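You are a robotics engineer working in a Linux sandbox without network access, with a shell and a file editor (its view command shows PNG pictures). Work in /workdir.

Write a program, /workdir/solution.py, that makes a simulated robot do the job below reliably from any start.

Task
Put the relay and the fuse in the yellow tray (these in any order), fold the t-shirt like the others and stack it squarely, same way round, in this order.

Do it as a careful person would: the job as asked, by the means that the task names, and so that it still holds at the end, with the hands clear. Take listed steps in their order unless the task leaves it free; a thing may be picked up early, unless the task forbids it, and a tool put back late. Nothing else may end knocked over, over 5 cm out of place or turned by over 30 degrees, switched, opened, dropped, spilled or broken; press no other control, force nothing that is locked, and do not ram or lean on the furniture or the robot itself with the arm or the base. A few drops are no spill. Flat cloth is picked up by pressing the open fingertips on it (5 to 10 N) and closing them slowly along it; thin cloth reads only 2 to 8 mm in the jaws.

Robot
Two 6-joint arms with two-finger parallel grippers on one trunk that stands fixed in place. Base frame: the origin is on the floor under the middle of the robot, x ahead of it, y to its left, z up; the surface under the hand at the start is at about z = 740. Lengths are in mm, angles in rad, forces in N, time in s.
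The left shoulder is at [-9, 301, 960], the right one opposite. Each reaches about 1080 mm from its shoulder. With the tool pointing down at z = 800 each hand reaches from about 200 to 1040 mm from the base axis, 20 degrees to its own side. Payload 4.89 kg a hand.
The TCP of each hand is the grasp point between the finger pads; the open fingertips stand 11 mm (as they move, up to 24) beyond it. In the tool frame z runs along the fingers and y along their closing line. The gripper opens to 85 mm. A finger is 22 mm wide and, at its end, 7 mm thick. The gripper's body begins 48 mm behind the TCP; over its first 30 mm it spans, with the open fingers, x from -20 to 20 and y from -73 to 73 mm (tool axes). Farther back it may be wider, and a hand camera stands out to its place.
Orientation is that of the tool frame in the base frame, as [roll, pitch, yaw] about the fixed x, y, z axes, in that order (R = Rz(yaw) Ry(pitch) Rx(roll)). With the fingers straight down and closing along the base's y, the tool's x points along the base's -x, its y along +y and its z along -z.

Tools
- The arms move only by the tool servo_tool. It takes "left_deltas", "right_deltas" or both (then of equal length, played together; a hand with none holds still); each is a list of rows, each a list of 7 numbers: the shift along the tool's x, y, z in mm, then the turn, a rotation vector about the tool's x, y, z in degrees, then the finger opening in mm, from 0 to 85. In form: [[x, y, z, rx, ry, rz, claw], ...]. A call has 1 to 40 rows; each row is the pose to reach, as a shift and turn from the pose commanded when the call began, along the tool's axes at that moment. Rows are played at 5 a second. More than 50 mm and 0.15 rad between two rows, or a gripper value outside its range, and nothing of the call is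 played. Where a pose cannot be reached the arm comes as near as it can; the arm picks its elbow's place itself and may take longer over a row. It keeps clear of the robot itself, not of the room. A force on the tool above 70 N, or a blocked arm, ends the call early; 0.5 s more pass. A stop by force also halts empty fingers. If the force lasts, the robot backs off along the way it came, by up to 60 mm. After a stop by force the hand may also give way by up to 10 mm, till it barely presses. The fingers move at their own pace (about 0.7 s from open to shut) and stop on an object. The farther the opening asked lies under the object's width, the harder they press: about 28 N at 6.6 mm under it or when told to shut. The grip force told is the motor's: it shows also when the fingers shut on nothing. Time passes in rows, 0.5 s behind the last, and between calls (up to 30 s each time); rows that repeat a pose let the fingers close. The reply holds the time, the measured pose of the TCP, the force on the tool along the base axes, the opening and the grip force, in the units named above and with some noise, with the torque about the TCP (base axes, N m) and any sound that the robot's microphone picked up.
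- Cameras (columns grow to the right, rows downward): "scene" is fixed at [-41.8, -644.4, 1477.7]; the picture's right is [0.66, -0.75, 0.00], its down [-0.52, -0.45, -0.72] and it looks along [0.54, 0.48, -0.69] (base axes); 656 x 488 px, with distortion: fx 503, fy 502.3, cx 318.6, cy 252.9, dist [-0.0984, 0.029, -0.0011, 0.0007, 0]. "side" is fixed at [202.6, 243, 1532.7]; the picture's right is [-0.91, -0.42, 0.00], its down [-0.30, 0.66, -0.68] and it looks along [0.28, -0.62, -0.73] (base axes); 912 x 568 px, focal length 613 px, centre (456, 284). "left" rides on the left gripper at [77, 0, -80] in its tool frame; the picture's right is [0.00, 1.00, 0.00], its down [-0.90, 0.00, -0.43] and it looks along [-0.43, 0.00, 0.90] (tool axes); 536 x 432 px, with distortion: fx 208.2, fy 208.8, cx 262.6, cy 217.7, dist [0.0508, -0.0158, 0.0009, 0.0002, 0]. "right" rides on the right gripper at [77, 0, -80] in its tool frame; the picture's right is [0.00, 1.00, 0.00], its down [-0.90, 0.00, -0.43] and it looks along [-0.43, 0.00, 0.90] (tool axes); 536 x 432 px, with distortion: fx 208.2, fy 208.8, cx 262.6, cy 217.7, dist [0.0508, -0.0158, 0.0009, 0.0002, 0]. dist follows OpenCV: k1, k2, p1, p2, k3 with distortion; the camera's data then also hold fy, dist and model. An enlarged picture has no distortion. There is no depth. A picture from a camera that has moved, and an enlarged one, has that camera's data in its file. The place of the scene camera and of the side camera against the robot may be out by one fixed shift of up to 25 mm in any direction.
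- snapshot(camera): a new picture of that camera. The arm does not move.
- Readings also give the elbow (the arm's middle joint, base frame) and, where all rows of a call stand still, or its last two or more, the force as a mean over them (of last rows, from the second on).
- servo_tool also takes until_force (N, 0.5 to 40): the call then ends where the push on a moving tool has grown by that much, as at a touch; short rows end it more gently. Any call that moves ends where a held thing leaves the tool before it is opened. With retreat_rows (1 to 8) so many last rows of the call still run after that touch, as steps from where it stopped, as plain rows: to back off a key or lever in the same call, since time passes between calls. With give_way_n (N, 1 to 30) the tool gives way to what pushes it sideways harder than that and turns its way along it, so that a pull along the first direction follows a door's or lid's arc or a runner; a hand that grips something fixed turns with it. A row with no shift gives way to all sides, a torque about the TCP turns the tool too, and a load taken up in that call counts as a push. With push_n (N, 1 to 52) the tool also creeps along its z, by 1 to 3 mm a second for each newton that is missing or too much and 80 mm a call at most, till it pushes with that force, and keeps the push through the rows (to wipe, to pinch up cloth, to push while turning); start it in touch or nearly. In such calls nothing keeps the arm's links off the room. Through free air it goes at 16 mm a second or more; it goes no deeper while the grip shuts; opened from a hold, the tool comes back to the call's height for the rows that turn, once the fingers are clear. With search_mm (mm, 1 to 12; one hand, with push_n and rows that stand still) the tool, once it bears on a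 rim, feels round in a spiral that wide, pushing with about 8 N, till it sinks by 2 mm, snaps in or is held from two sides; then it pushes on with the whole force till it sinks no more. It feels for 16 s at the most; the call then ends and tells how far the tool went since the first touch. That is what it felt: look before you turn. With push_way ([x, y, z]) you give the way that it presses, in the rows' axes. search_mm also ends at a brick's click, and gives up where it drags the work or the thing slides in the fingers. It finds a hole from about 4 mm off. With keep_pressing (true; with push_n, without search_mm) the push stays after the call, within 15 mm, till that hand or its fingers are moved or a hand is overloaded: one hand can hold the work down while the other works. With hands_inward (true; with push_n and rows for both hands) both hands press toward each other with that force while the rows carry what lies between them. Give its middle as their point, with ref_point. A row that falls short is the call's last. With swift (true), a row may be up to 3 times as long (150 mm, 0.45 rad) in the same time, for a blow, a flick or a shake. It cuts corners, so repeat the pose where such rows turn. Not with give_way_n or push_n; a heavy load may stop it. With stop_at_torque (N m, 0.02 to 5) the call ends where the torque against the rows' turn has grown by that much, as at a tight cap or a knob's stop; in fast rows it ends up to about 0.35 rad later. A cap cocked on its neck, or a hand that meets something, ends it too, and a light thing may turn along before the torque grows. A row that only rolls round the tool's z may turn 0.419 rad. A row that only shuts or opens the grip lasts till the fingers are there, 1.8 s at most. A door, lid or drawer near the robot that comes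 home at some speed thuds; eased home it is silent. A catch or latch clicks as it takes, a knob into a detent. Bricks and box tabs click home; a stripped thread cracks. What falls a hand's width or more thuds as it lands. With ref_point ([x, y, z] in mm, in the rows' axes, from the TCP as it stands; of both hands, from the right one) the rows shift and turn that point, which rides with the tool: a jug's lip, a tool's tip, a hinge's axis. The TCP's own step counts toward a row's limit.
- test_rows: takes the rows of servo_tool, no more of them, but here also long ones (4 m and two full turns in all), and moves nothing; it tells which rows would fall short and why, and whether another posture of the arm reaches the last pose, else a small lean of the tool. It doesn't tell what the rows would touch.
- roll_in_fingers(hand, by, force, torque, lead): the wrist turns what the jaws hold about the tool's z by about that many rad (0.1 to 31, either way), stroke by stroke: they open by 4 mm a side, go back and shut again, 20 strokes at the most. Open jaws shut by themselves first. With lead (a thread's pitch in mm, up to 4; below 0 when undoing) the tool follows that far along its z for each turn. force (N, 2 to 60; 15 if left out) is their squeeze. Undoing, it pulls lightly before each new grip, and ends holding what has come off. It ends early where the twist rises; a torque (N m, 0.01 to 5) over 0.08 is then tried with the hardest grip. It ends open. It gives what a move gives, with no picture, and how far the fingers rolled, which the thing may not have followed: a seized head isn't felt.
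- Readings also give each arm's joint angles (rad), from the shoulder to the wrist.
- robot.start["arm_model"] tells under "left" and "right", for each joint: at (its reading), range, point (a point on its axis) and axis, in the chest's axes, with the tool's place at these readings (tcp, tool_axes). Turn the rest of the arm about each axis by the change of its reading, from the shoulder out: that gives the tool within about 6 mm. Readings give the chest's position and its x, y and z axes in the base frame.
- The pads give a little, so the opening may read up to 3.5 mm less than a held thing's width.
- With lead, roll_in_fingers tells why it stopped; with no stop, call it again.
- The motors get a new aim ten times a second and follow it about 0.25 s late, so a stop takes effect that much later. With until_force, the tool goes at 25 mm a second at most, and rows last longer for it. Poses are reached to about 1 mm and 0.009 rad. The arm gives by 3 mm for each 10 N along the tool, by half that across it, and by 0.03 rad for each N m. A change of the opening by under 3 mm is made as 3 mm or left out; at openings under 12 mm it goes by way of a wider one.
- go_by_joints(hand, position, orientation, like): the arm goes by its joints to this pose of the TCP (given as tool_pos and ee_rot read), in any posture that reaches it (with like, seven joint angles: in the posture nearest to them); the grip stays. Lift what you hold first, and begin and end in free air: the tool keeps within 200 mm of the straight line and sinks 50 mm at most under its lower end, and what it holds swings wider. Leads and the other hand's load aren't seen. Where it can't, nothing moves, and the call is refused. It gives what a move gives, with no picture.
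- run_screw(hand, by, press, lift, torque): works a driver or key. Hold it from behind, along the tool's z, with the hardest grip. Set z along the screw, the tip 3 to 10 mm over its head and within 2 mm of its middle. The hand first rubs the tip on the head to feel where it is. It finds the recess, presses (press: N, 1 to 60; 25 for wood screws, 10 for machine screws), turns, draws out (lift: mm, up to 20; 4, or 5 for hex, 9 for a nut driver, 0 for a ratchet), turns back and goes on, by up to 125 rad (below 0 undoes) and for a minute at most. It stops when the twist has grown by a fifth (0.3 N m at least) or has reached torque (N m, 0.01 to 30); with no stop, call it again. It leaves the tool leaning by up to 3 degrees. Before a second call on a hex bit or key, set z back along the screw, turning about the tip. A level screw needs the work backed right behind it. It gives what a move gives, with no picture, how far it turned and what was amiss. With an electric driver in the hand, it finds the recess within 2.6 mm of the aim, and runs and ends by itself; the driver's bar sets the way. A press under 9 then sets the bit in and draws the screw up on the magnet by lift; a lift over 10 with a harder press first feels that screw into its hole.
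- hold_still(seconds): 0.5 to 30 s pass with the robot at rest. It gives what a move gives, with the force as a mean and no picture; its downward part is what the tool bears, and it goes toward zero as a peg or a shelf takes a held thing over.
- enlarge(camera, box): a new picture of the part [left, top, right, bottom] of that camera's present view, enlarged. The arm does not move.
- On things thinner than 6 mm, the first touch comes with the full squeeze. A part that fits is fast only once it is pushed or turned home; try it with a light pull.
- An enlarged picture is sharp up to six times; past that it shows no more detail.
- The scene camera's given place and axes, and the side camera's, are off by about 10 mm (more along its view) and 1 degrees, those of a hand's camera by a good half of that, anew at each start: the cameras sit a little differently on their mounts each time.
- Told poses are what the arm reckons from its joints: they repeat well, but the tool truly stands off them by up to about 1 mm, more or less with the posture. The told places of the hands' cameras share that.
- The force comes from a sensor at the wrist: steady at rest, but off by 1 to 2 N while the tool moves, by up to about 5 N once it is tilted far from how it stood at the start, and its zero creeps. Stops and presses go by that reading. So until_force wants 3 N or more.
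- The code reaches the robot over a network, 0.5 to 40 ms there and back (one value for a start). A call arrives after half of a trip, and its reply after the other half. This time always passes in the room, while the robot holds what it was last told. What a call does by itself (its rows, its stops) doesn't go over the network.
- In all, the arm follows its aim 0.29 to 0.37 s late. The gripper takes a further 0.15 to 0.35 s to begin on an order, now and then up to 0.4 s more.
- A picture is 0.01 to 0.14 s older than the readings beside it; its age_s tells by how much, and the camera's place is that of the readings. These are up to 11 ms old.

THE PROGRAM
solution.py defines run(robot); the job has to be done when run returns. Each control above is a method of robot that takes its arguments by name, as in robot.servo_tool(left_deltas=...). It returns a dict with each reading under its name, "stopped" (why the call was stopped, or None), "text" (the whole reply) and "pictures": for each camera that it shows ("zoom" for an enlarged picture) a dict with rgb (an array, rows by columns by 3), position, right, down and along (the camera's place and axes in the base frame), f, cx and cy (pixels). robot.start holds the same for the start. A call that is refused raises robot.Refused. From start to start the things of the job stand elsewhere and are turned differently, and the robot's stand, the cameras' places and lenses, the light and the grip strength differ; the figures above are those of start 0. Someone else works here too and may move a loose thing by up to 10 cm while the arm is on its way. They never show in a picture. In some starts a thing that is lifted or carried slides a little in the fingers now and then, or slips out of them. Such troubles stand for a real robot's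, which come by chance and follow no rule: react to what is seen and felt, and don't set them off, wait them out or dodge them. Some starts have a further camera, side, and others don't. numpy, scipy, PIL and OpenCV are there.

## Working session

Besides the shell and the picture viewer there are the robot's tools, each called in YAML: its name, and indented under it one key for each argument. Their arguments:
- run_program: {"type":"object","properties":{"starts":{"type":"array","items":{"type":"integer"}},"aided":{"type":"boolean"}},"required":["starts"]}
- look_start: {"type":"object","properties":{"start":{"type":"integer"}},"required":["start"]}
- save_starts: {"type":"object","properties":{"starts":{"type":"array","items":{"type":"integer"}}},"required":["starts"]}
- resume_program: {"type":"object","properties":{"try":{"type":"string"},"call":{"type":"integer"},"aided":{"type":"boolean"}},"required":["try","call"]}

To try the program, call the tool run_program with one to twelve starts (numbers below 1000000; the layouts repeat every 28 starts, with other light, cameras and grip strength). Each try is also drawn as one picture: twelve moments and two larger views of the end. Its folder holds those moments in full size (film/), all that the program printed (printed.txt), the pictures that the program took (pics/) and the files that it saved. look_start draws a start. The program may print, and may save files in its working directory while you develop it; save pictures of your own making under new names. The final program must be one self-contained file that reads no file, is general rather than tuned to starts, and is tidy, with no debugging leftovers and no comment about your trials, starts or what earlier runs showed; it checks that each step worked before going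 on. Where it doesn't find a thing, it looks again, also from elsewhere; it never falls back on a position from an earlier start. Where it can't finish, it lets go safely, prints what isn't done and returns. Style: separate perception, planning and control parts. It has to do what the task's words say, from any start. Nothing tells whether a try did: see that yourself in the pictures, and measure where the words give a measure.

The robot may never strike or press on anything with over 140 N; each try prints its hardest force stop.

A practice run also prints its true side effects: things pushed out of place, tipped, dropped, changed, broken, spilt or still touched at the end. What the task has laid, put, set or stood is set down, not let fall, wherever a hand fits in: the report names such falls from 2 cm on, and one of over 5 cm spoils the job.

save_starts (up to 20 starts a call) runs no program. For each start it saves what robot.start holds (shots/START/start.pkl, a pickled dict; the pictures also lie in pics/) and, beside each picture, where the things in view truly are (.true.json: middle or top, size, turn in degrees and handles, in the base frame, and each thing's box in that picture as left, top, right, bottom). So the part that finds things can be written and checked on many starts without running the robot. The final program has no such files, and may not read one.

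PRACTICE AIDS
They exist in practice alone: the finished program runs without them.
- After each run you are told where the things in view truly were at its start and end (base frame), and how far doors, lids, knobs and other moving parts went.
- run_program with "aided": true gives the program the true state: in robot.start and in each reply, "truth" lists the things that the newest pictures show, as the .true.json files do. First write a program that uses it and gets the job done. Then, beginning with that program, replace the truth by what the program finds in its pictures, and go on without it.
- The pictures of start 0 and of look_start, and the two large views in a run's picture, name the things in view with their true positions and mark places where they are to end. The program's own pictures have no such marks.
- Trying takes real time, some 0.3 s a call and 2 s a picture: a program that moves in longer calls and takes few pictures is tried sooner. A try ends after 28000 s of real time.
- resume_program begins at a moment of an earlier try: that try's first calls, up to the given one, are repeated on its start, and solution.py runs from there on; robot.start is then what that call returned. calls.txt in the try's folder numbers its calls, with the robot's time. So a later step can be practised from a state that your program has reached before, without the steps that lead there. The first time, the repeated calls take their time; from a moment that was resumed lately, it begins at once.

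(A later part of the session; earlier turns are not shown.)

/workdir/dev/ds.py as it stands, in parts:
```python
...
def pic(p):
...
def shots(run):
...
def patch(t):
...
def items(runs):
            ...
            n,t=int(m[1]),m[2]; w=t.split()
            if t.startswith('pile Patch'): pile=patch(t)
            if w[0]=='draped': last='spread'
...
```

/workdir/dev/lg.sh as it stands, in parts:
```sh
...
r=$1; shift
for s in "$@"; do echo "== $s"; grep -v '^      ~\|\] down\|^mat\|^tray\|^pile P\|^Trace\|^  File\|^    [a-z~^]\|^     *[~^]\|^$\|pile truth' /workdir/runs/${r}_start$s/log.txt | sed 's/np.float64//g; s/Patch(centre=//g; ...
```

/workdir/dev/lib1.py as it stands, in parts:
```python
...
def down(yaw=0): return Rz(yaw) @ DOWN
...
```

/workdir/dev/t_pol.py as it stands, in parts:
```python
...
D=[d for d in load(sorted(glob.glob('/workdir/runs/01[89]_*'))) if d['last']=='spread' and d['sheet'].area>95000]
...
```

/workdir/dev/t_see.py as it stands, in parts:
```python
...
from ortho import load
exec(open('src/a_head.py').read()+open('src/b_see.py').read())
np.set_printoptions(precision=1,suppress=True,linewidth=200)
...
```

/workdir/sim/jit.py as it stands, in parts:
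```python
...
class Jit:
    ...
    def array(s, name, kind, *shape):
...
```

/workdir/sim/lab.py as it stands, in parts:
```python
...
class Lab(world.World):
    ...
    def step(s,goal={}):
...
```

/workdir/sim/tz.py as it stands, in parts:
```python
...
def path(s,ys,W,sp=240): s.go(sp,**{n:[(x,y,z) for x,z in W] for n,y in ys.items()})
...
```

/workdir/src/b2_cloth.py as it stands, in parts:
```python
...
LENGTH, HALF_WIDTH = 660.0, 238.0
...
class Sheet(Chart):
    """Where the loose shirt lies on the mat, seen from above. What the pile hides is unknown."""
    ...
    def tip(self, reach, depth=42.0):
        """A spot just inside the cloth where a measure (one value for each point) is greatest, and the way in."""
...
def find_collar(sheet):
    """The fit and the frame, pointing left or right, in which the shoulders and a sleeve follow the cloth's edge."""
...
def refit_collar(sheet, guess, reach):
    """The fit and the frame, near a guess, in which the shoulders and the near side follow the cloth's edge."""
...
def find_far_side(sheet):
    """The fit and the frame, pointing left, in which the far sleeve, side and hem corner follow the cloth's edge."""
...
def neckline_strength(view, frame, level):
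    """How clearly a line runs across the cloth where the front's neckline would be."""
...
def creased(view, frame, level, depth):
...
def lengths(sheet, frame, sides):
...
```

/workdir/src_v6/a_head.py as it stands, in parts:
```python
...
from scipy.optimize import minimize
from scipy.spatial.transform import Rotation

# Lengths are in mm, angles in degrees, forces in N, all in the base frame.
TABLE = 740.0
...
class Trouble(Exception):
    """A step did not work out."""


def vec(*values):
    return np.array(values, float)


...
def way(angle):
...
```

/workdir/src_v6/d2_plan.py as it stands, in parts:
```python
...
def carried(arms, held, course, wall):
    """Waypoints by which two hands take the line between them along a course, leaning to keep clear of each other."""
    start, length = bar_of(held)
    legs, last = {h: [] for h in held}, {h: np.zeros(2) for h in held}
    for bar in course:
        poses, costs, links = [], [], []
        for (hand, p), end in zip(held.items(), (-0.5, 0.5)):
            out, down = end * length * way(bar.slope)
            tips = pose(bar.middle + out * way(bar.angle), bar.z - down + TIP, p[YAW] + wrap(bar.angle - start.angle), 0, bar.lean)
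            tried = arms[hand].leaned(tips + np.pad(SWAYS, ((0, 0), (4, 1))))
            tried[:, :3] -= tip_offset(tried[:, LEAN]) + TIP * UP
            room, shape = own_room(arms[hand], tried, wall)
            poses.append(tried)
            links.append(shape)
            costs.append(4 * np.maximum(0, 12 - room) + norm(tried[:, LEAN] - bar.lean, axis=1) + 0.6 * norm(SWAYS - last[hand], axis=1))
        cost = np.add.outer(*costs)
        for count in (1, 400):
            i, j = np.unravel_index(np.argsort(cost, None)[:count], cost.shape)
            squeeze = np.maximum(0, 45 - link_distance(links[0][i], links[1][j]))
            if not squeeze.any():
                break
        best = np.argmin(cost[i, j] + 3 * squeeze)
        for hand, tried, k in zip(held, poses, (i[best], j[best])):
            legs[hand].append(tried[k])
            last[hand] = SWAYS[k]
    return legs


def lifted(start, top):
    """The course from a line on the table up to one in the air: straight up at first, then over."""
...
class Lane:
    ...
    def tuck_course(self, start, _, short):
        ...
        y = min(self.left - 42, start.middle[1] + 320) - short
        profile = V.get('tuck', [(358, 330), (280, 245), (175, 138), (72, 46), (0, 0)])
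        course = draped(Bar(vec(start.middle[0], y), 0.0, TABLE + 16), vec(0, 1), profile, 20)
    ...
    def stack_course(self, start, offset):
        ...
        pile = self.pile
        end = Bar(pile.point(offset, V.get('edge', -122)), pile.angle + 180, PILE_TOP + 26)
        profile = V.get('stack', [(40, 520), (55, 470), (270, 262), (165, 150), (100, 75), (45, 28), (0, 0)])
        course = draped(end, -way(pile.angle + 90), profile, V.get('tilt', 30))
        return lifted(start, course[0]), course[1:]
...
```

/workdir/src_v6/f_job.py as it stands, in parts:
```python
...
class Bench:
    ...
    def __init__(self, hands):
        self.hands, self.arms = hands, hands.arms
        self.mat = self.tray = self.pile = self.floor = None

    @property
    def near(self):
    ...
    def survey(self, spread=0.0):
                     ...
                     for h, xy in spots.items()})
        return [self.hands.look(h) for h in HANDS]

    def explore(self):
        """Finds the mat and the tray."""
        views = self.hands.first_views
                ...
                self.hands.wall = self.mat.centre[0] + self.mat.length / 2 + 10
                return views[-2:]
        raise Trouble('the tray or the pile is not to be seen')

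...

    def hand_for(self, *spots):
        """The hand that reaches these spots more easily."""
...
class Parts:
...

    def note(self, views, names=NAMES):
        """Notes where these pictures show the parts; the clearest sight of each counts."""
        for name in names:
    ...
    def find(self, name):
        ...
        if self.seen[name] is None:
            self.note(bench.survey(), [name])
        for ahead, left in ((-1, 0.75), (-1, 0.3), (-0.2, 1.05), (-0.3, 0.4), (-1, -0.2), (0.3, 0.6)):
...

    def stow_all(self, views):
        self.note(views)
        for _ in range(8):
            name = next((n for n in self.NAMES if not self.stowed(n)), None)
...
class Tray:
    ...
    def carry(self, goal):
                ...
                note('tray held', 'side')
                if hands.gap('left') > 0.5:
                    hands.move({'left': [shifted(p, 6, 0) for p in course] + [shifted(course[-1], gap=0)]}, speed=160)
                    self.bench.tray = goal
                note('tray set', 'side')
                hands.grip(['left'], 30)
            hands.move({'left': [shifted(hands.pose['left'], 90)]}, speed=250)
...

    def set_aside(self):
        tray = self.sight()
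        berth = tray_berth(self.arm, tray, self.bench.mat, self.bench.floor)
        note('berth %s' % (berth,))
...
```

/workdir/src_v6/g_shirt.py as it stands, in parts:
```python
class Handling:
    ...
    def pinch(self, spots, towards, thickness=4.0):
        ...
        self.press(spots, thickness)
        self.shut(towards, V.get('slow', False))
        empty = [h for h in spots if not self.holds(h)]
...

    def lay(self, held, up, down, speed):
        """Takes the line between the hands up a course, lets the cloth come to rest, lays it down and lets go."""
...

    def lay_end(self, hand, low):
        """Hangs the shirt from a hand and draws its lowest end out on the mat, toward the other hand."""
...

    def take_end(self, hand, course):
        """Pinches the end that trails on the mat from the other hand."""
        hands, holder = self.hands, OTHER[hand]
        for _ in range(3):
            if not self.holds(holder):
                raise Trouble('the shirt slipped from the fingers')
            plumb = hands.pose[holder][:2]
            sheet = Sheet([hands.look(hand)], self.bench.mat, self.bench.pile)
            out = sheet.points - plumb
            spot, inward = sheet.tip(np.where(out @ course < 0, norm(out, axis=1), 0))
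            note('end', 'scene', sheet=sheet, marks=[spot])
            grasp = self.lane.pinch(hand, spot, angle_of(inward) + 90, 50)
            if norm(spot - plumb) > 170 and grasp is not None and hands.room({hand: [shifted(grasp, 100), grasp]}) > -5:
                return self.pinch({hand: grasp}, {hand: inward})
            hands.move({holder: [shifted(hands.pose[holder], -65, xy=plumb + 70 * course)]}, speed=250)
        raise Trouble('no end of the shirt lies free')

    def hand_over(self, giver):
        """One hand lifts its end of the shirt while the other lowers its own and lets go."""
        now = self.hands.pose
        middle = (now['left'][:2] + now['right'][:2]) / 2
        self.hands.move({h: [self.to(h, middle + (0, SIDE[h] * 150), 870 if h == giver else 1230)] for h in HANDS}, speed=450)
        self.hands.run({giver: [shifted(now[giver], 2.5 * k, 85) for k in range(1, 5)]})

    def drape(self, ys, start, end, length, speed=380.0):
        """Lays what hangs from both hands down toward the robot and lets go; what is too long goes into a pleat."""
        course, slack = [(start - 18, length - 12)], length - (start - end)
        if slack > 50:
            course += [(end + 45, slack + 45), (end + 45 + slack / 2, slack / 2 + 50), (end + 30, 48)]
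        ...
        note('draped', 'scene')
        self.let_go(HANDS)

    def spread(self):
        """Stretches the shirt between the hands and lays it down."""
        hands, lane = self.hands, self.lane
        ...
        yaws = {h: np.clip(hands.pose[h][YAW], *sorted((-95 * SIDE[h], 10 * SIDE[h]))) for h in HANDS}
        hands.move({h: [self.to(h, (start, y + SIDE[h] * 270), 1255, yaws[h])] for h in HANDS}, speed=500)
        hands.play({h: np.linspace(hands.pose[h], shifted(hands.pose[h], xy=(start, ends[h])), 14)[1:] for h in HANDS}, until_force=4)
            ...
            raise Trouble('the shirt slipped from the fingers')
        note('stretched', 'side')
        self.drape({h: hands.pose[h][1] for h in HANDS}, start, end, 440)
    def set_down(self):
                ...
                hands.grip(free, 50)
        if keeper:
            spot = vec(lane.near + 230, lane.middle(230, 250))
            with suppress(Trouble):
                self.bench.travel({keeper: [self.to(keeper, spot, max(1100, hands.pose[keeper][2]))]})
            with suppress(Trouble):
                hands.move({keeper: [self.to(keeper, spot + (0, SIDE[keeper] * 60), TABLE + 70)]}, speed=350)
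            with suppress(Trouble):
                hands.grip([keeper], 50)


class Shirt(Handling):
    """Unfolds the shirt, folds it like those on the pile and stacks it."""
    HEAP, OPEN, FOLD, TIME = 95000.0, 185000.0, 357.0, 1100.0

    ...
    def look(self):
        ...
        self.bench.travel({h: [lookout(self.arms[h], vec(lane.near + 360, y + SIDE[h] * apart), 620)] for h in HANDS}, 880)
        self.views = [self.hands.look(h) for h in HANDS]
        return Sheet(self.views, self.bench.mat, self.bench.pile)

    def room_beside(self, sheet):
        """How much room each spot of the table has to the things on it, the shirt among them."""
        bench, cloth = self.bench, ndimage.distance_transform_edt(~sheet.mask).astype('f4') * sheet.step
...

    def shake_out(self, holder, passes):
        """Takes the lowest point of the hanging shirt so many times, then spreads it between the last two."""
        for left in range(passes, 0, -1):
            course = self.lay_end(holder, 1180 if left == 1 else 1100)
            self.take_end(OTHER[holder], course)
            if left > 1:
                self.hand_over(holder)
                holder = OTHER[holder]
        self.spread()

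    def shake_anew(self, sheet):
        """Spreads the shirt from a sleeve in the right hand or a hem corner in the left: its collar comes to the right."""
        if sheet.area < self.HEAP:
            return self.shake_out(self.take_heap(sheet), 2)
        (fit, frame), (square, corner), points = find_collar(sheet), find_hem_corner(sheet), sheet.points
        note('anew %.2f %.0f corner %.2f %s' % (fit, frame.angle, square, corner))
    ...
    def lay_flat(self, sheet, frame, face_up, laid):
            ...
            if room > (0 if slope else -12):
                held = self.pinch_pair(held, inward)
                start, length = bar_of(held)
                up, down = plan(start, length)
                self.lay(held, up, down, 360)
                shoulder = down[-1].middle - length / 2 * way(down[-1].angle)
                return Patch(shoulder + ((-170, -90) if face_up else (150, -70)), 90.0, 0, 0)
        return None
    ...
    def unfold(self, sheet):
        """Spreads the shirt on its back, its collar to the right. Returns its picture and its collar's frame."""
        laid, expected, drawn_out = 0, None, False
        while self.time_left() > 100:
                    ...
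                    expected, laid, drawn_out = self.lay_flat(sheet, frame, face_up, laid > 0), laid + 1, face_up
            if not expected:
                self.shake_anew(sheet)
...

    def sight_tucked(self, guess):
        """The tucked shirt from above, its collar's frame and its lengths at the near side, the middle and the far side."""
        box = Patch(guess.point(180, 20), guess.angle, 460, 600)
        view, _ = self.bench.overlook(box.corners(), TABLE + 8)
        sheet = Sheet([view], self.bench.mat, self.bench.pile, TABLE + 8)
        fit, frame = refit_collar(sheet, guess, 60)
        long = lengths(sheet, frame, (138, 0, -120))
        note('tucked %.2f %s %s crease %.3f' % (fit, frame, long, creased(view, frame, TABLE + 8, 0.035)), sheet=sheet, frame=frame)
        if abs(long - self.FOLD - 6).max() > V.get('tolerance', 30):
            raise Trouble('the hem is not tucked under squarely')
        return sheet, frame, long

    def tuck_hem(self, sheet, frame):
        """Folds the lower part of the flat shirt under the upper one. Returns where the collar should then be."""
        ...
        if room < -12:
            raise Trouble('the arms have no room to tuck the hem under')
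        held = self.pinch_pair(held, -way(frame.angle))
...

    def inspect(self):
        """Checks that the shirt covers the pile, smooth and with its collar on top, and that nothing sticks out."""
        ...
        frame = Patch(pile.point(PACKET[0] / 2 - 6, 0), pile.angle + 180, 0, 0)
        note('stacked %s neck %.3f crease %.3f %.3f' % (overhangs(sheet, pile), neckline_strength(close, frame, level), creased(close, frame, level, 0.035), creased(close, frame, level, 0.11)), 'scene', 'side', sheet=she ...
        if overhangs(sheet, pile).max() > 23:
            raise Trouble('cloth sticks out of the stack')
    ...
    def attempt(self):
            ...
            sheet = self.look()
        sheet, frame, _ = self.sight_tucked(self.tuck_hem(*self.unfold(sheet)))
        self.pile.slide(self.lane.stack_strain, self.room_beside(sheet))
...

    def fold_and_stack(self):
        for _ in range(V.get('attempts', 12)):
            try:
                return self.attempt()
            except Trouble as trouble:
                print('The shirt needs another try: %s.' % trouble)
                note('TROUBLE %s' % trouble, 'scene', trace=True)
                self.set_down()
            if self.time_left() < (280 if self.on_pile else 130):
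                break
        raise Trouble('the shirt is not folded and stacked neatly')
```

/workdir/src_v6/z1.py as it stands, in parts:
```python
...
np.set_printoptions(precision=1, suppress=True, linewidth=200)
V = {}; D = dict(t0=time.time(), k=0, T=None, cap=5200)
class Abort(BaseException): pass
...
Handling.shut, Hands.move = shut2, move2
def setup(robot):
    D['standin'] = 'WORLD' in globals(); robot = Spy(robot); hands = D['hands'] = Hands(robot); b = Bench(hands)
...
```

```bash
cd /workdir; python3 - <<'E'
p='src/g_shirt.py'; s=open(p).read()
def rep(a,b,n=1):
    global s
    assert s.count(a)==n,(a,s.count(a)); s=s.replace(a,b)
def between(a,b,new):
    global s
    i=s.index(a); j=s.index(b,i); s=s[:i]+new+s[j:]

rep("self.shut(towards, V.get('slow', False))","self.shut(towards)")
between('    def lay(self, held','    def lay_end(', '''    def tauten(self, goals):
        """Draws the hands apart toward goals till the cloth between them is taut. Returns how far each went."""
        hands, before = self.hands, dict(self.hands.pose)
        count = 2 + int(max(norm(goals[h][:2] - before[h][:2]) for h in HANDS) / 4.5)
        hands.play({h: np.linspace(before[h], goals[h], count)[1:] for h in HANDS}, until_force=4)
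        if not all(self.holds(h) for h in HANDS):
            raise Trouble('the shirt slipped from the fingers')
        return {h: hands.pose[h][:2] - before[h][:2] for h in HANDS}

    def lay(self, held, plan, speed, slack=0.0):
        """Takes the line between the hands up a planned course, draws out so much slack, lays it down and lets go."""
        hands, (up, down) = self.hands, plan(*bar_of(held))
        legs = carried(self.arms, held, up + down, hands.wall)
        if hands.room(legs) < -12:
            raise Trouble('the arms have no room to lay the shirt down')
        hands.move({h: w[:len(up)] for h, w in legs.items()}, speed=420)
        legs = {h: w[len(up) - 1:] for h, w in legs.items()}
        apart = {h: end * slack * way(up[-1].angle) for h, end in zip(held, (-0.5, 0.5))}
        if slack and hands.room(displaced(legs, apart)) > -12:
            legs = displaced(legs, self.tauten({h: w[0] for h, w in displaced(legs, apart).items()}))
        else:
            hands.wait(0.5)
        note('hung2 %.0f %.0f' % (bar_of(held)[1], bar_of({h: hands.pose[h] for h in held})[1]), 'scene', 'side')
        if not all(self.holds(h) for h in HANDS):
            raise Trouble('the shirt slipped from the fingers')
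        try:
            hands.move({h: w[1:] for h, w in legs.items()}, speed=speed)
        except Trouble:
            if max(norm(hands.pose[h][:3] - w[-1][:3]) for h, w in legs.items()) > 45:
                raise
        note('laid', 'scene')
        self.let_go(28)

    def let_go(self, gap):
        """Opens the fingers and draws them back as far as the arms can."""
        rows = {}
        for hand, p in self.hands.pose.items():
            back = -tip_offset(p[LEAN])[:2] / TIP
            away = [shifted(p, dz, gap, p[:2] + back * min(dz, 45)) for dz in (15, 45, 85)]
            rows[hand] = np.vstack([shifted(p, 0.2 * k, gap) for k in (1, 2, 3)] + [self.arms[hand].leaned(np.array(away))])
        self.hands.play(rows)

''')
between('    def take_end(self','    def drape(', '''    def take_end(self, hand, course):
        """Pinches the end that trails on the mat from the other hand. Returns about how much cloth is between the hands."""
        hands, holder = self.hands, OTHER[hand]
        for _ in range(4):
            if not self.holds(holder):
                raise Trouble('the shirt slipped from the fingers')
            plumb, grasp = hands.pose[holder][:2], None
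            with suppress(Trouble):
                sheet = Sheet([hands.look(hand)], self.bench.mat, self.bench.pile)
                out = sheet.points - plumb
                spot, inward = sheet.tip(np.where(out @ course < 0, norm(out, axis=1), 0))
                note('end', 'scene', sheet=sheet, marks=[spot])
                grasp = self.lane.pinch(hand, spot, angle_of(inward) + 90, 50)
            if grasp is not None and norm(spot - plumb) > 170 and hands.room({hand: [shifted(grasp, 100), grasp]}) > -5:
                self.pinch({hand: grasp}, {hand: inward})
                return norm(spot - plumb) + hands.pose[holder][2] - grasp[2]
            hands.move({holder: [shifted(hands.pose[holder], -65, xy=plumb + 60 * course)]}, speed=250)
        raise Trouble('no end of the shirt lies free')

    def hand_over(self, giver, length):
        """One hand lifts its end of so much cloth while the other lowers its own and lets go."""
        now = self.hands.pose
        middle, rise = (now['left'][:2] + now['right'][:2]) / 2, np.sqrt(np.clip(length - 50, 305, 470) ** 2 - 300 ** 2)
        with suppress(Trouble):
            self.hands.move({h: [self.to(h, middle + (0, SIDE[h] * 150), 870 + rise * (h != giver))] for h in HANDS}, speed=450)
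        self.hands.run({giver: [shifted(now[giver], 2.5 * k, 85) for k in range(1, 5)]})

''')
rep("        self.let_go(HANDS)\n","        self.let_go(40)\n")
rep('''    def spread(self):
        """Stretches the shirt between the hands and lays it down."""''','''    def spread(self, length):
        """Stretches so much cloth between the hands and lays the shirt down."""''')
between("        hands.move({h: [self.to(h, (start, y + SIDE[h] * 270), 1255","        note('stretched'",'''        half = np.clip(length / 2 - 75, 160, 280)
        hands.move({h: [self.to(h, (start, y + SIDE[h] * half), 1255, yaws[h])] for h in HANDS}, speed=500)
        self.tauten({h: shifted(hands.pose[h], xy=(start, ends[h])) for h in HANDS})
''')
between("        if keeper:\n","\n\nclass Shirt",'''        if keeper:
            start, end = (vec(lane.near + 230, lane.middle(330, 300) + SIDE[keeper] * y) for y in (-190, 190))
            with suppress(Trouble):
                self.bench.travel({keeper: [self.to(keeper, start, max(1250, hands.pose[keeper][2]))]})
            for xy in (end, hands.pose[keeper][:2]):
                with suppress(Trouble):
                    hands.move({keeper: [self.to(keeper, xy, lane.floor(xy) + 70)]}, speed=350)
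                    break
            with suppress(Trouble):
                hands.grip([keeper], 50)
''')
between('    def shake_out(self','        (fit, frame), (square','''    def shake_out(self, holder, passes):
        """Takes the lowest point of the hanging shirt so often, once more if it hangs short, and spreads it between the last two."""
        for left in range(passes - 1, -2, -1):
            length = self.take_end(OTHER[holder], self.lay_end(holder, 1100 if left > 0 else 1180))
            if left < 0 or (left == 0 and length > 660):
                return self.spread(length)
            self.hand_over(holder, length)
            holder = OTHER[holder]

    def shake_anew(self, sheet):
        """Spreads the shirt from a sleeve in the right hand or a hem corner in the left: its collar comes to the right."""
        out = norm(sheet.points - sheet.points.mean(0), axis=1)
        if sheet.area < self.HEAP:
            return self.shake_out(self.take_tip(sheet, out), 1) if out.max() > 200 else self.shake_out(self.take_heap(sheet), 2)
''')
between("                held = self.pinch_pair(held, inward)\n","                return Patch(shoulder +",'''                held = self.pinch_pair(held, inward)
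                start, length = bar_of(held)
                self.lay(held, plan, 360, 70)
                end = plan(start, length)[1][-1]
                shoulder = end.middle - length / 2 * way(end.angle)
''')
between("        laid, expected, drawn_out = 0","            if not expected:",'''        laid, away, expected, drawn_out = 0, 0, None, False
        while self.time_left() > 100:
            if expected and sheet.area > self.OPEN:
                fit, frame = refit_collar(sheet, expected, 80)
            else:
                laid, away, (fit, frame) = 0, 0, find_collar(sheet)
            note('collar %.2f %.0f %s' % (fit, sheet.area, frame), sheet=sheet, frame=frame)
            expected = face_up = None
            if fit > (0.44 if laid else 0.49) and frame.angle > 0 and sheet.area > self.HEAP:
                view = self.chest_view(frame)
                face_up = neckline_strength(view, frame, TABLE + 4) > (0.016 if laid else 0.028)
                note('face %s %.4f' % (face_up, neckline_strength(view, frame, TABLE + 4)), face=frame)
                slack = np.clip(0.5 * (laid - 1) + max(0, 450 - self.time_left()) / 200, 0, 1)
                if laid and face_up and drawn_out and fit > 0.49 and self.lies_flat(sheet, frame, view, slack):
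                    return sheet, frame
            elif not laid and sheet.area > self.OPEN - 10000:
                fit, frame = find_far_side(sheet)
                note('flank %.2f %.0f' % (fit, frame.angle))
                face_up = True if fit > 0.42 and frame.angle < 82 else None
            if face_up is not None and away < 3 and laid < 4:
                expected = self.lay_flat(sheet, frame, face_up, laid > 0)
                laid, away, drawn_out = laid + 1, away + face_up, face_up
''')
between("    def sight_tucked(","    def tuck_hem(",'''    def sight_tucked(self, guess):
        """The tucked shirt from above: its picture, its collar's frame, its lengths from near to far, and whether it is pleated."""
        box = Patch(guess.point(180, 20), guess.angle, 460, 600)
        view, _ = self.bench.overlook(box.corners(), TABLE + 8)
        sheet = Sheet([view], self.bench.mat, self.bench.pile, TABLE + 8)
        fit, frame = refit_collar(sheet, guess, 60)
        long = lengths(sheet, frame, (138, 0, -120))
        note('tucked %.2f %s %s crease %.3f' % (fit, frame, long, creased(view, frame, TABLE + 8, 0.035)), sheet=sheet, frame=frame)
        if abs(long - self.FOLD - 10).max() > 30:
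            raise Trouble('the hem is not tucked under squarely')
        return sheet, frame, long, creased(view, frame, TABLE + 8, 0.035) > 0.035

''')
rep("raise Trouble('the arms have no room to tuck the hem under')","raise Cramped('the arms have no room to tuck the hem under')")
between("        start, length = bar_of(held)\n        up, down = plan(start, length)\n        self.lay(held, up, down, 260)","    def inspect(",'''        start, length = bar_of(held)
        self.lay(held, plan, 260, 50)
        a, b = frame.local(start.middle)
        return Patch(plan(start, length)[1][-1].middle + (b, -a), 90.0, 0, 0)

    def stack(self, frame, long, pleated):
        """Hangs the tucked shirt from its near side fold, hem and all, and lays it on the pile."""
        lane, hem = self.lane, 2 * long[0] - LENGTH

        def plan(start, _):
            return lane.stack_course(start, np.mean(long) / 2 - frame.local(start.middle)[0])

        for span in (195, 222, 245):
            points = [frame.point(min(max(hem + 52, 108) + 28 * pleated, long[0] - 23 - span), 140), frame.point(long[0] - 23, 140)]
            _, room, held = lane.hold(points, frame.angle + 90, 44, TABLE, plan)
            note('stack %.0f %s' % (room, held))
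            if room > 0:
                break
        if room < -12:
            raise Cramped('the arms have no room to lay the shirt on the pile')
        held = self.pinch_pair(held, -way(frame.angle + 90), 8)
        self.on_pile, self.pile.level = True, PILE_TOP + 10
        self.lay(held, plan, 240)

''')
rep("sheet, frame, _ = self.sight_tucked(self.tuck_hem(*self.unfold(sheet)))","sheet, frame = self.sight_tucked(self.tuck_hem(*self.unfold(sheet)))[:2]")
open(p,'w').write(s)

p='src/a_head.py'; s=open(p).read()
rep('''    """A step did not work out."""
''','''    """A step did not work out."""


class Cramped(Trouble):
    """The arms cannot make a move where the things lie."""
''')
open(p,'w').write(s)
p='src/d2_plan.py'; s=open(p).read()
rep('''def lifted(start, top):''','''def displaced(legs, shifts):
    """Each hand's waypoints, moved sideways by its shift."""
    return {h: [shifted(p, xy=p[:2] + shifts[h]) for p in w] for h, w in legs.items()}


def lifted(start, top):''')
rep("V.get('tuck', [(358, 330), (280, 245), (175, 138), (72, 46), (0, 0)])","[(358, 330), (280, 245), (175, 138), (72, 46), (0, 0)]")
rep("V.get('edge', -122)","-122")
rep("V.get('stack', [(40, 520), (55, 470), (270, 262), (165, 150), (100, 75), (45, 28), (0, 0)])","[(40, 520), (55, 470), (270, 262), (165, 150), (100, 75), (45, 28), (0, 0)]")
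rep("V.get('tilt', 30)","30")
open(p,'w').write(s)
E
python3 dev/ends.py 020 0 7 20 4 2>&1 | tail -3; cat dev/ends.py
```

```text
   [360.  361.5 361.5] crease 0.043 |86,-243 55,194 152,252 124,-246 17,-3 
   shut | L 500 249 769 -92 -0 -0 F-2,0,4 g7.2 R 493 14 766 88 0 0 F-1,0,4 g4.0 
   stacked [-16.9  -4.8  60.6  -4.6] neck 0.038 crease 0.075 0.010 | 239,55 253,-67 143,-34 165,63 20,-9
import sys,re,glob,os
sys.path.insert(0,'/workdir/dev')
from t_end import *
def shots(run):
    calls=[l.split() for l in open(run+'/calls.txt')]
    P=sorted(f for f in glob.glob(run+'/pics/*.png') if not os.path.basename(f).startswith('000'))
    return dict(zip([int(c[0]) for c in calls if c[3] in('snapshot','enlarge')],P))
ims=[]
for s in sys.argv[2:]:
    run='/workdir/runs/%s_start%s'%(sys.argv[1],s); S=shots(run); L=open(run+'/log.txt').read().split('\n'); F=None; P=None
    for i,l in enumerate(L):
        m=re.match(r'\[#(\d+) [^\]]*\] (.*)',l)
        if not m: continue
        n,t=int(m[1]),m[2]
        f=re.search(r'Patch\(centre=\(\[(.*?)\]\), angle=\(?([-\d.]+)',t)
        def loc(F):
            if not L[i+1].strip().startswith('~'): return ''
            c=np.array([[float(x) for x in w.split(',')] for w in L[i+1].split()[1:6]]); return ' '.join('%.0f,%.0f'%tuple(p) for p in F.local(c[:,:2]))
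        if t.startswith('flat?'): flat=t[:90]
        if t.startswith('pile P'): P=Patch(vec(*map(float,f[1].split(','))),float(f[2]),372,286)
        if t.startswith('tucked'): F=Patch(vec(*map(float,f[1].split(','))),float(f[2]),0,0); tk=t[t.index('width=0)')+9:]+loc(F)
        if t.startswith('shut'): sh=t
        if t.startswith('stacked'):
            if 'pile truth' in L[i+2]: c=eval(L[i+2].split('truth')[1])[0]; P=Patch(vec(*c[0]),c[1],372,286)
            print(s,flat,'\n  ',tk,'\n  ',sh,'\n  ',t[:70],loc(Patch(P.point(186,0),P.angle+180,0,0)))
            z=[p for k,p in S.items() if n-3<=k<=n and 'zoom' in p][-1]; im=top(z,P,PILE_TOP+14,m=60)[:,:406]; im=im.copy(); cv2.putText(im,'%s #%d'%(s,n),(4,16),0,.6,(0,0,0),2); ims.append(im)
while len(ims)%4: ims.append(ims[0]*0)
cv2.imwrite('/workdir/view/a.jpg',np.vstack([np.hstack(ims[i:i+4]) for i in range(0,len(ims),4)]))
```

View /workdir/view/a.jpg

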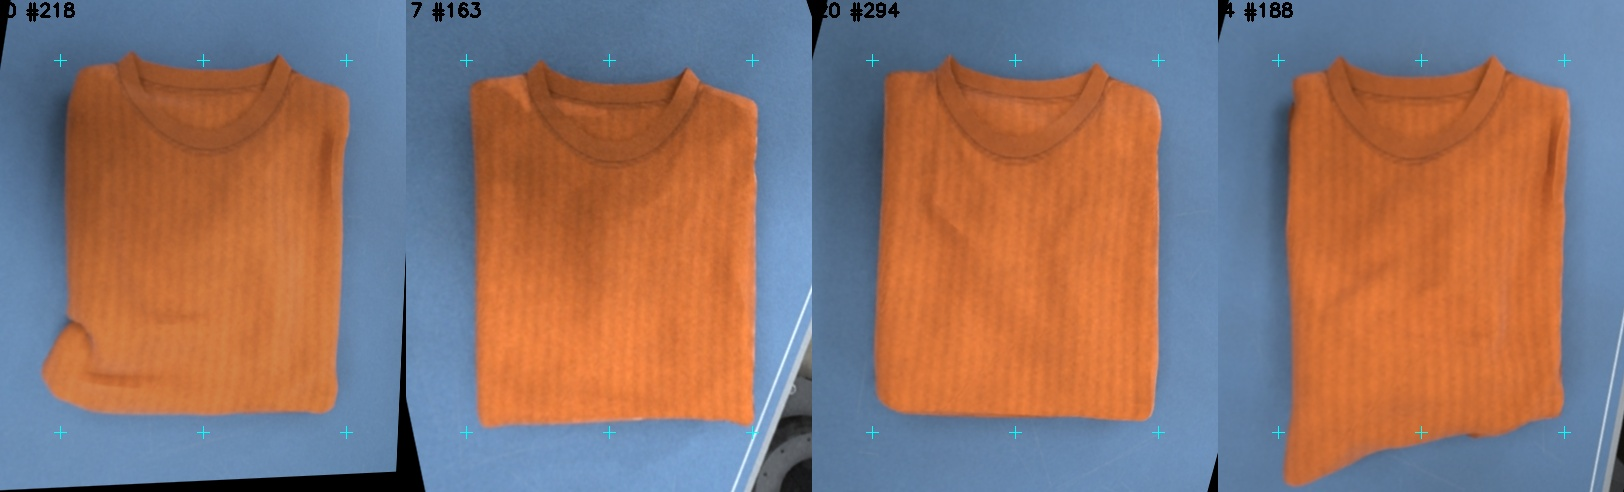

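```bash
cd /workdir; python3 - <<'E'
def rep(a,b,n=1):
    global s
    assert s.count(a)==n,(a,s.count(a)); s=s.replace(a,b)
def between(a,b,new):
    global s
    i=s.index(a); j=s.index(b,i) if b else len(s); s=s[:i]+new+s[j:]
p='src/b2_cloth.py'; s=open(p).read()
s+='''

def bulge(sheet, pile):
    """How far cloth stands out of the straight course of the stack's sides and of its lower end."""
    worst = 0.0
    for turn, length in ((90, PACKET[0]), (180, PACKET[1]), (270, PACKET[0])):
        side, along = pile._replace(angle=pile.angle + turn), np.linspace(25 - length / 2, length / 2 - 25, 24)
        edge = vec(*(side.local(sheet.edge(side.point(260, b), -way(side.angle), 260))[0] for b in along))
        edge -= theilslopes(edge, along)[0] * along
        worst = max(worst, edge.max() - np.median(edge))
    return worst
'''
open(p,'w').write(s)
p='src/a_head.py'; s=open(p).read()
rep("from scipy.spatial.transform import Rotation\n","from scipy.spatial.transform import Rotation\nfrom scipy.stats import theilslopes\n")
rep('''    """The arms cannot make a move where the things lie."""
''','''    """The arms cannot make a move where the things lie."""


# A picture that shows nothing of what was expected can also leave a measurement without points.
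SETBACKS = (Trouble, ValueError, IndexError, cv2.error)
''')
open(p,'w').write(s)
p='src/g_shirt.py'; s=open(p).read()
rep("if overhangs(sheet, pile).max() > 23:","if overhangs(sheet, pile).max() > 23 or bulge(sheet, pile) > 16:")
rep("note('stacked %s neck %.3f crease %.3f %.3f' % (overhangs(sheet, pile), neckline_strength(close, frame, level), creased(close, frame, level, 0.035),","note('stacked %s bulge %.0f neck %.3f crease %.3f' % (overhangs(sheet, pile), bulge(sheet, pile), neckline_strength(close, frame, level),")
between("    def fold_and_stack(self):",None,'''    def fold_and_stack(self):
        cramped = 0
        while cramped < 3 and self.time_left() > (280 if self.on_pile else 130):
            try:
                return self.attempt()
            except SETBACKS as trouble:
                print('The shirt needs another try: %s.' % trouble)
                note('TROUBLE %s' % trouble, 'scene', trace=True)
                cramped += isinstance(trouble, Cramped)
                self.set_down()
                self.hands.wait(2.0)
        raise Trouble('the arms have no room for it here' if cramped == 3 else 'it does not come to lie neatly')
''')
rep("357.0, 1100.0","357.0, 1200.0")
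open(p,'w').write(s)

p='src/f_job.py'; s=open(p).read()
s=s.replace('def note(','def record(').replace('self.note(','self.record(')
rep('"""Notes where these pictures show the parts;','"""Records where these pictures show the parts;')
rep('''        self.mat = self.tray = self.pile = self.floor = None
''','''        self.mat = self.tray = self.pile = self.floor = None
        self.views = []
''')
rep('''        return [self.hands.look(h) for h in HANDS]

    def explore(self):
        """Finds the mat and the tray."""''','''        self.views = [self.hands.look(h) for h in HANDS]
        return self.views

    def explore(self):
        """Finds the mat, the tray and the pile."""''')
rep('''                return views[-2:]
''','''                return
''')
rep('''    def hand_for(self''','''    def withdraw(self):
        """Opens the hands where they are and raises them clear of the table."""
        hands = self.hands
        hands.grip(HANDS, max(30, *(p[GAP] for p in hands.pose.values())))
        self.travel({h: [shifted(p, max(0, 1000 - p[2]))] for h, p in hands.pose.items()})

    def hand_for(self''')
rep('''    def stow_all(self, views):
        self.record(views)
        for _ in range(8):''','''    def stow_all(self):
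        self.record(self.bench.views)
        self.stow_rest()

    def confirm(self):
        """Looks into the tray once more and puts back what has left it."""
        self.check(self.bench.hand_for(self.bench.tray.centre))
        self.stow_rest()

    def stow_rest(self):
        for _ in range(8):''')
rep('''                if hands.gap('left') > 0.5:
                    hands.move({'left': [shifted(p, 6, 0) for p in course] + [shifted(course[-1], gap=0)]}, speed=160)
                    self.bench.tray = goal
''','''                if hands.gap('left') > 0.5:
                    with suppress(Trouble):
                        hands.move({'left': [shifted(p, 6, 0) for p in course] + [shifted(course[-1], gap=0)]}, speed=160)
                        self.bench.tray = goal
''')
rep('''    def set_aside(self):
        tray = self.sight()''','''    def set_aside(self):
        self.bench.map_floor()
        tray = self.sight()''')
open(p,'w').write(s)

open('src/h_run.py','w').write('''

def stack_shirt(bench):
    pile = Pile(bench)
    tried('folding and stacking the shirt', Shirt(bench, pile).fold_and_stack)
    tried('putting the pile back', pile.put_back)


def tried(what, step):
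    """Takes a step. Tells whether it worked, and prints what is not done if it did not."""
    try:
        step()
    except SETBACKS as trouble:
        print('Not done: %s, as %s.' % (what, trouble))
        note('NOT DONE %s: %s' % (what, trouble), trace=True)
        return False
    note('DONE ' + what)
    return True


def run(robot):
    bench = Bench(Hands(robot))
    parts, tray = Parts(bench), Tray(bench)
    if tried('the whole job', bench.explore):
        tried('putting the relay and the fuse in the tray', parts.stow_all)
        tried('setting the tray aside', tray.set_aside)
        tried('folding and stacking the shirt', partial(stack_shirt, bench))
        tried('putting the tray back', tray.put_back)
        tried('keeping the relay and the fuse in the tray', parts.confirm)
    tried('drawing the hands back', bench.withdraw)
''')

p='src/z1.py'; s=open(p).read()
rep("cap=5200","cap=99000")
between("def setup(robot):",None,'''_hinit, _explore, _pinit, _run = Hands.__init__, Bench.explore, Pile.__init__, run
def hinit(s, r): D['hands'] = s; _hinit(s, r)
def explore(b): _explore(b); log('mat', b.mat, '\\ntray', b.tray, '\\npile', b.pile)
def pinit(s, b): _pinit(s, b); log('home', s.home)
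Hands.__init__, Bench.explore, Pile.__init__ = hinit, explore, pinit
def run(robot):
    D['standin'] = 'WORLD' in globals()
    try: _run(Spy(robot)); note('END', 'scene')
    except Abort: log('ABORT')
    except Exception: log(traceback.format_exc())
def flat(robot, once=True):
    for t in WORLD.things.values(): t['p'][:2] = WORLD.tray[:2]
    Parts.stow_all = Parts.confirm = lambda s: None; clear = Pile.clear_lane; flat0 = Shirt.lies_flat; n = [0]; att = Shirt.attempt; k = [0]
    def clear2(s, y, room):
        clear(s, y, room)
        if n[0]: return True
        lane = Shirt(s.bench, s).lane; WORLD.c.flat((lane.near + 235, lane.middle(385, 380) + 330), -90, True); WORLD.c.set(WORLD.c.x + [0, 0, 12]); WORLD.quiet = 0; s.hands.wait(1); return True
    def flat2(*a): n[0] += 1; flat0(*a); return True
    def stop(s, *a): Shirt.TIME = 0; raise Trouble('stop')
    def att2(s):
        k[0] += 1
        if k[0] == (1 if once else 2): s.time_left = lambda: 1000 if s.busy else 0
        s.busy = True
        try: att(s)
        finally: s.busy = False
    Pile.clear_lane = clear2; Shirt.attempt = att2
    globals().update(neckline_strength=lambda *a: 1., creased=lambda *a: 0.); Shirt.lies_flat = flat2
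    if once: Shirt.shake_out = stop
    else: Shirt.spread = stop
    run(robot)
def back(robot):
    def bad(s): raise Trouble('forced')
    Shirt.inspect = bad; flat(robot, False)
def heap(robot):
    Shirt.TIME = 330; run(robot)
''')
open(p,'w').write(s)
E
cat > mk.sh <<'E'
#!/bin/bash
cd /workdir/src; F="a_head.py b_see.py b2_cloth.py c_kin.py d_plan.py d2_plan.py e_ctl.py f_job.py g_shirt.py h_run.py"
cat $F | grep -v '^ *note(' > ../final.py
cat $F z1.py > ../devsol.py
if [ "$1" = final ]; then cp ../final.py ../solution.py; else cp ../devsol.py ../solution.py; fi
E
./mk.sh; grep -n "V.get\|note(" final.py; python3 -c "import ast;ast.parse(open('final.py').read())"
cat > dev/t_bulge.py <<'E'
import sys; sys.path.insert(0,'/workdir/dev')
from ds import *
for run in sorted(glob.glob('/workdir/runs/0[12][0-9]_*')):
    if int(run.split('/')[-1][:3])<19: continue
    S=shots(run); L=open(run+'/log.txt').read().split('\n')
    for l in L:
        if l.startswith('mat '): mat=patch(l)
        if l.startswith('home '): pile=patch(l)
        m=re.match(r'\[#(\d+) [^\]]*\] (.*)',l)
        if not m: continue
        n,t=int(m[1]),m[2]
        if t.startswith('pile Patch'): pile=patch(t)
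        if t.startswith('stacked'):
            p=[p for k,p in S.items() if n-4<=k<=n and 'right' in p][-1]; e=View(pic(p)).mount_error(); v=View(pic(p),np.zeros(4) if e is None else e)
            sh=Sheet([v],mat._replace(length=1100,width=1500),None,PILE_TOP+10); print(run[-11:],t[:34],overhangs(sh,pile).round(),round(bulge(sh,pile),1))
E
python3 dev/t_bulge.py
```

```text
019_start12 stacked [-7.6 -2.5 94.8  0.9] neck [-11.   0.  95.   2.] 10.4
019_start12 stacked [-12.3  -1.6  84.5  -1. ]  [-14.  -0.  86.  -1.] 5.3
019_start15 stacked [-9.3  2.7 20.7  7.1] neck [-7.  3. 20.  9.] 9.9Traceback (most recent call last):
  File "/workdir/dev/t_bulge.py", line 15, in <module>
    sh=Sheet([v],mat._replace(length=1100,width=1500),None,PILE_TOP+10); print(run[-11:],t[:34],overhangs(sh,pile).round(),round(bulge(sh,pile),1))
                                                                                                                                 ~~~~~^^^^^^^^^
  File "<string>", line 526, in bulge
  File "<string>", line 526, in <genexpr>
  File "<string>", line 401, in edge
ds.Trouble: the shirt does not lie where it was laid
```

```bash
cd /workdir; python3 - <<'E'
p='src/b2_cloth.py'; s=open(p).read()
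i=s.index("    worst = 0.0\n    for turn")
s=s[:i]+'''    points, worst = sheet.points[pile.outside(sheet.points) < 200], 0.0
    for turn, length in ((90, PACKET[0]), (180, PACKET[1]), (270, PACKET[0])):
        out, along = pile._replace(angle=pile.angle + turn).local(points).T
        stations = np.arange(20 - length / 2, length / 2 - 19, 12)
        edge = vec(*(out[abs(along - station) < 6].max(initial=0) for station in stations))
        edge -= theilslopes(edge, stations)[0] * stations
        worst = max(worst, edge.max() - np.median(edge))
    return worst
'''
open(p,'w').write(s)
E
./mk.sh; python3 dev/t_bulge.py; cat sim/run.py | head -60
```

```text
019_start12 stacked [-7.6 -2.5 94.8  0.9] neck [-11.   0.  95.   2.] 5.2
019_start12 stacked [-12.3  -1.6  84.5  -1. ]  [-14.  -0.  86.  -1.] 3.4
019_start15 stacked [-9.3  2.7 20.7  7.1] neck [-7.  3. 20.  9.] 9.4
/019_start2 stacked [-16.   13.    7.7   5.4]  [-17.  20.  14.   2.] 5.9
/019_start5 stacked [-7.9 -2.5 19.9  0.5] neck [-2. -1. 20.  3.] 7.9
/019_start6 stacked [ 1.   7.1 40.7 -3.9] neck [ 2.  6. 41. -2.] 8.0
/020_start0 stacked [-10.7  11.4  -2.3   2.8]  [-9. 11. -1.  5.] 15.4
020_start20 stacked [-8.8  0.3 -1.5  0.7] neck [-9.  3.  4.  2.] 2.6
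/020_start4 stacked [-16.9  -4.8  60.6  -4.6]  [-14.  -6.  61.  -3.] 6.9
/020_start7 stacked [-10.2  -1.3   1.6   1.9]  [-7. -2.  2.  4.] 3.0
"""run.py prog.py starts [k=v ...]"""
import sys, os, runpy, shutil, traceback, time, io, contextlib, multiprocessing as mp
os.environ['OPENBLAS_NUM_THREADS'] = os.environ['OMP_NUM_THREADS'] = '1'
sys.path.insert(0, '/workdir/sim')
import numpy as np, cv2; cv2.setNumThreads(1)
import world
def one(a):
    prog, st, kw = a; kw = dict(kw); out = f"/tmp/{kw.pop('tag', 's')}/{st}"; shutil.rmtree(out, True); os.makedirs(out + '/pics'); os.chdir(out); t = time.time()
    world.World.film_dt = kw.pop('film', 1.5); init = kw.pop('init', None); kw.setdefault('Lg', 32)
    w = world.World(st, out, **kw); buf = io.StringIO(); err = ''
    with contextlib.redirect_stdout(buf):
        try:
            g = runpy.run_path(prog, {'WORLD': w}); g[init or 'run'](w)
        except Exception: err = traceback.format_exc()[-700:]
    open('printed.txt', 'w').write(buf.getvalue() + err); w.frames.append(w.film()); fr = w.frames
    for p in range(0, len(fr), 30):
        f = fr[p:p + 30]; f += [f[0] * 0] * (-len(f) % 6); cv2.imwrite(f'film{p // 30}.jpg', np.vstack([np.hstack(f[i:i + 6]) for i in range(0, len(f), 6)])[..., ::-1])
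    c = np.array([*w.c.x.mean(0)[:2], 760]); cv2.imwrite('end.png', w.view(c + [-150, 0, 330], c, 190, 400, 400, np.array([1., 0, 0]))[..., ::-1]); np.save('x.npy', w.c.x)
    return f"{st}: {w.verdict()} real {time.time() - t:.0f} {w.notes[:6]} {err}"
if __name__ == '__main__':
    starts = [x for a in sys.argv[2].split(',') for x in (range(int(a.split('-')[0]), int(a.split('-')[1]) + 1) if '-' in a else [int(a)])]
    def val(v):
        try: return eval(v, {'__builtins__': {}})
        except Exception: return v
    kw = {a.split('=')[0]: val(a.split('=')[1]) for a in sys.argv[3:]}; prog = f'/tmp/prog{os.getpid()}.py'; shutil.copy(sys.argv[1], prog)
    with mp.Pool(2, maxtasksperchild=1) as p:
        for r in p.imap(one, [(prog, s, kw) for s in starts]): print(r.replace("'", ''), flush=True)
```

```bash
cd /workdir; sed -i 's/bulge(sheet, pile) > 16/bulge(sheet, pile) > 14/' src/g_shirt.py; ./mk.sh; timeout 560 python3 sim/run.py solution.py 9,0,3,6 Lg=24 film=3 init=flat; for s in 9 0 3 6; do echo == $s; grep -v "~\|push\|\] pile\|truth\|down |\|shut |" /tmp/s/$s/log.txt | sed 's/Patch(centre=//; s/, length.*width=[0-9.]*)//' | cut -c1-170 | tail -28; cat /tmp/s/$s/printed.txt; done
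```

```text
9: {ok: False, home: [0.0, -3.0, -0.0], edges: [-192.0, 155.0, 145.0, -36.0], top: 54, fill: 0.74, front: True, neck: [-194.0, -58.0], tray: [True, True], tray_off: [2.0, 2.0, 0.0], t: 185, awake: 141, clear: 33} real 88 [(141.4, pile hits cloth), (151.7, pile hits cloth), (161.9, pile hits cloth)] 
0: {ok: False, home: [7.0, 2.0, 0.0], edges: [-9.0, -7.0, 14.0, 19.0], top: 65, fill: 0.9, front: True, neck: [157.0, -28.0], tray: [True, True], tray_off: [-0.0, 0.0, -0.0], t: 175, awake: 167, clear: 45} real 99 [] 
3: {ok: False, home: [0.0, 0.0, 0.0], edges: [3.0, 131.0, 749.0, -690.0], top: 30, fill: 0.0, front: True, neck: [-133.0, 571.0], tray: [True, True], tray_off: [-0.0, -0.0, 360.0], t: 85, awake: 84, clear: 33} real 44 [(77.7, cloth on tray), (80.7, cloth on tray), (83.7, cloth on tray)] 
6: {ok: False, home: [-5.0, 13.0, 0.0], edges: [-29.0, 14.0, -20.0, 23.0], top: 69, fill: 0.88, front: True, neck: [127.0, 4.0], tray: [True, True], tray_off: [-1.0, 0.0, 0.0], t: 173, awake: 131, clear: 47} real 80 [] 
== 9
  File "/tmp/prog11567.py", line 1990, in fold_and_stack
    return self.attempt()
  File "/tmp/prog11567.py", line 2118, in att2
    try: att(s)
  File "/tmp/prog11567.py", line 1984, in attempt
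    self.inspect()
  File "/tmp/prog11567.py", line 1958, in inspect
    raise Trouble('cloth sticks out of the stack')
<run_path>.Trouble: cloth sticks out of the stack

[#78 t=133.4 real=57] NOT DONE folding and stacking the shirt: it does not come to lie neatly |
Traceback (most recent call last):
  File "/tmp/prog11567.py", line 2009, in tried
    step()
  File "/tmp/prog11567.py", line 1997, in fold_and_stack
    raise Trouble('the arms have no room for it here' if cramped == 3 else 'it does not come to lie neatly')
<run_path>.Trouble: it does not come to lie neatly

[#92 t=165.9 real=78] strain 3 |
[#92 t=165.9 real=78] DONE putting the pile back |
[#92 t=165.9 real=78] DONE folding and stacking the shirt |
[#97 t=174.8 real=83] tray held | L 752 354 773 -0 0 0 F-0,-0,0 g2.5
[#98 t=177.3 real=84] tray set | L 683 158 773 -84 0 0 F0,-0,-0 g2.5
[#102 t=182.3 real=86] tray ([748.4, 167.3]), angle=-83.71373081207275 |
[#102 t=182.3 real=86] DONE putting the tray back |
[#102 t=182.3 real=86] DONE keeping the relay and the fuse in the tray |
[#104 t=184.7 real=87] DONE drawing the hands back |
[#104 t=184.7 real=87] END |
The shirt needs another try: cloth sticks out of the stack.
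Not done: folding and stacking the shirt, as it does not come to lie neatly.
== 0
  File "/tmp/prog11567.py", line 1990, in fold_and_stack
    return self.attempt()
  File "/tmp/prog11567.py", line 2118, in att2
    try: att(s)
  File "/tmp/prog11567.py", line 1984, in attempt
    self.inspect()
  File "/tmp/prog11567.py", line 1958, in inspect
    raise Trouble('cloth sticks out of the stack')
<run_path>.Trouble: cloth sticks out of the stack

[#76 t=124.7 real=67] NOT DONE folding and stacking the shirt: it does not come to lie neatly |
Traceback (most recent call last):
  File "/tmp/prog11567.py", line 2009, in tried
    step()
  File "/tmp/prog11567.py", line 1997, in fold_and_stack
    raise Trouble('the arms have no room for it here' if cramped == 3 else 'it does not come to lie neatly')
<run_path>.Trouble: it does not come to lie neatly

[#90 t=157.3 real=89] strain 7 |
[#90 t=157.3 real=89] DONE putting the pile back |
[#90 t=157.3 real=89] DONE folding and stacking the shirt |
[#95 t=166.3 real=94] tray held | L 540 52 773 0 0 0 F-0,-0,0 g2.5
[#96 t=168.4 real=95] tray set | L 538 -107 773 0 0 0 F0,0,0 g2.5
[#100 t=172.7 real=97] tray ([537.4, -43.8]), angle=0.17860591411590576 |
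[#100 t=172.7 real=97] DONE putting the tray back |
[#100 t=172.7 real=97] DONE keeping the relay and the fuse in the tray |
[#102 t=175.2 real=99] DONE drawing the hands back |
[#102 t=175.2 real=99] END |
The shirt needs another try: cloth sticks out of the stack.
Not done: folding and stacking the shirt, as it does not come to lie neatly.
== 3
  File "/tmp/prog11567.py", line 1990, in fold_and_stack
    return self.attempt()
  File "/tmp/prog11567.py", line 2118, in att2
    try: att(s)
  File "/tmp/prog11567.py", line 1981, in attempt
    sheet, frame = self.sight_tucked(self.tuck_hem(*self.unfold(sheet)))[:2]
  File "/tmp/prog11567.py", line 1904, in sight_tucked
    raise Trouble('the hem is not tucked under squarely')
<run_path>.Trouble: the hem is not tucked under squarely

[#51 t=64.6 real=31] NOT DONE folding and stacking the shirt: it does not come to lie neatly |
Traceback (most recent call last):
  File "/tmp/prog11567.py", line 2009, in tried
    step()
  File "/tmp/prog11567.py", line 1997, in fold_and_stack
    raise Trouble('the arms have no room for it here' if cramped == 3 else 'it does not come to lie neatly')
<run_path>.Trouble: it does not come to lie neatly

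[#53 t=67.3 real=34] strain 0 |
[#53 t=67.3 real=34] DONE putting the pile back |
[#53 t=67.3 real=34] DONE folding and stacking the shirt |
[#58 t=76.5 real=39] tray held | L 890 352 773 0 0 0 F0,-0,1 g2.5
[#59 t=78.6 real=40] tray set | L 889 191 773 -0 0 0 F-0,0,1 g2.5
[#63 t=82.7 real=42] tray ([888.9, 254.3]), angle=-0.19846343994140625 |
[#63 t=82.7 real=42] DONE putting the tray back |
[#63 t=82.7 real=42] DONE keeping the relay and the fuse in the tray |
[#65 t=85.2 real=43] DONE drawing the hands back |
[#65 t=85.2 real=43] END |
The shirt needs another try: the hem is not tucked under squarely.
Not done: folding and stacking the shirt, as it does not come to lie neatly.
== 6
  File "/tmp/prog11567.py", line 1990, in fold_and_stack
    return self.attempt()
  File "/tmp/prog11567.py", line 2118, in att2
    try: att(s)
  File "/tmp/prog11567.py", line 1984, in attempt
    self.inspect()
  File "/tmp/prog11567.py", line 1958, in inspect
    raise Trouble('cloth sticks out of the stack')
<run_path>.Trouble: cloth sticks out of the stack

[#78 t=122.6 real=49] NOT DONE folding and stacking the shirt: it does not come to lie neatly |
Traceback (most recent call last):
  File "/tmp/prog11567.py", line 2009, in tried
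    step()
  File "/tmp/prog11567.py", line 1997, in fold_and_stack
    raise Trouble('the arms have no room for it here' if cramped == 3 else 'it does not come to lie neatly')
<run_path>.Trouble: it does not come to lie neatly

[#92 t=155.6 real=71] strain 14 |
[#92 t=155.6 real=71] DONE putting the pile back |
[#92 t=155.6 real=71] DONE folding and stacking the shirt |
[#97 t=164.1 real=75] tray held | L 491 306 773 -0 0 0 F0,0,-0 g2.5
[#98 t=166.4 real=76] tray set | L 490 140 773 -1 0 0 F0,-0,-0 g2.5
[#102 t=170.6 real=79] tray ([490.2, 204. ]), angle=-1.0005416870117188 |
[#102 t=170.6 real=79] DONE putting the tray back |
[#102 t=170.6 real=79] DONE keeping the relay and the fuse in the tray |
[#104 t=173.1 real=80] DONE drawing the hands back |
[#104 t=173.1 real=80] END |
The shirt needs another try: cloth sticks out of the stack.
Not done: folding and stacking the shirt, as it does not come to lie neatly.
```

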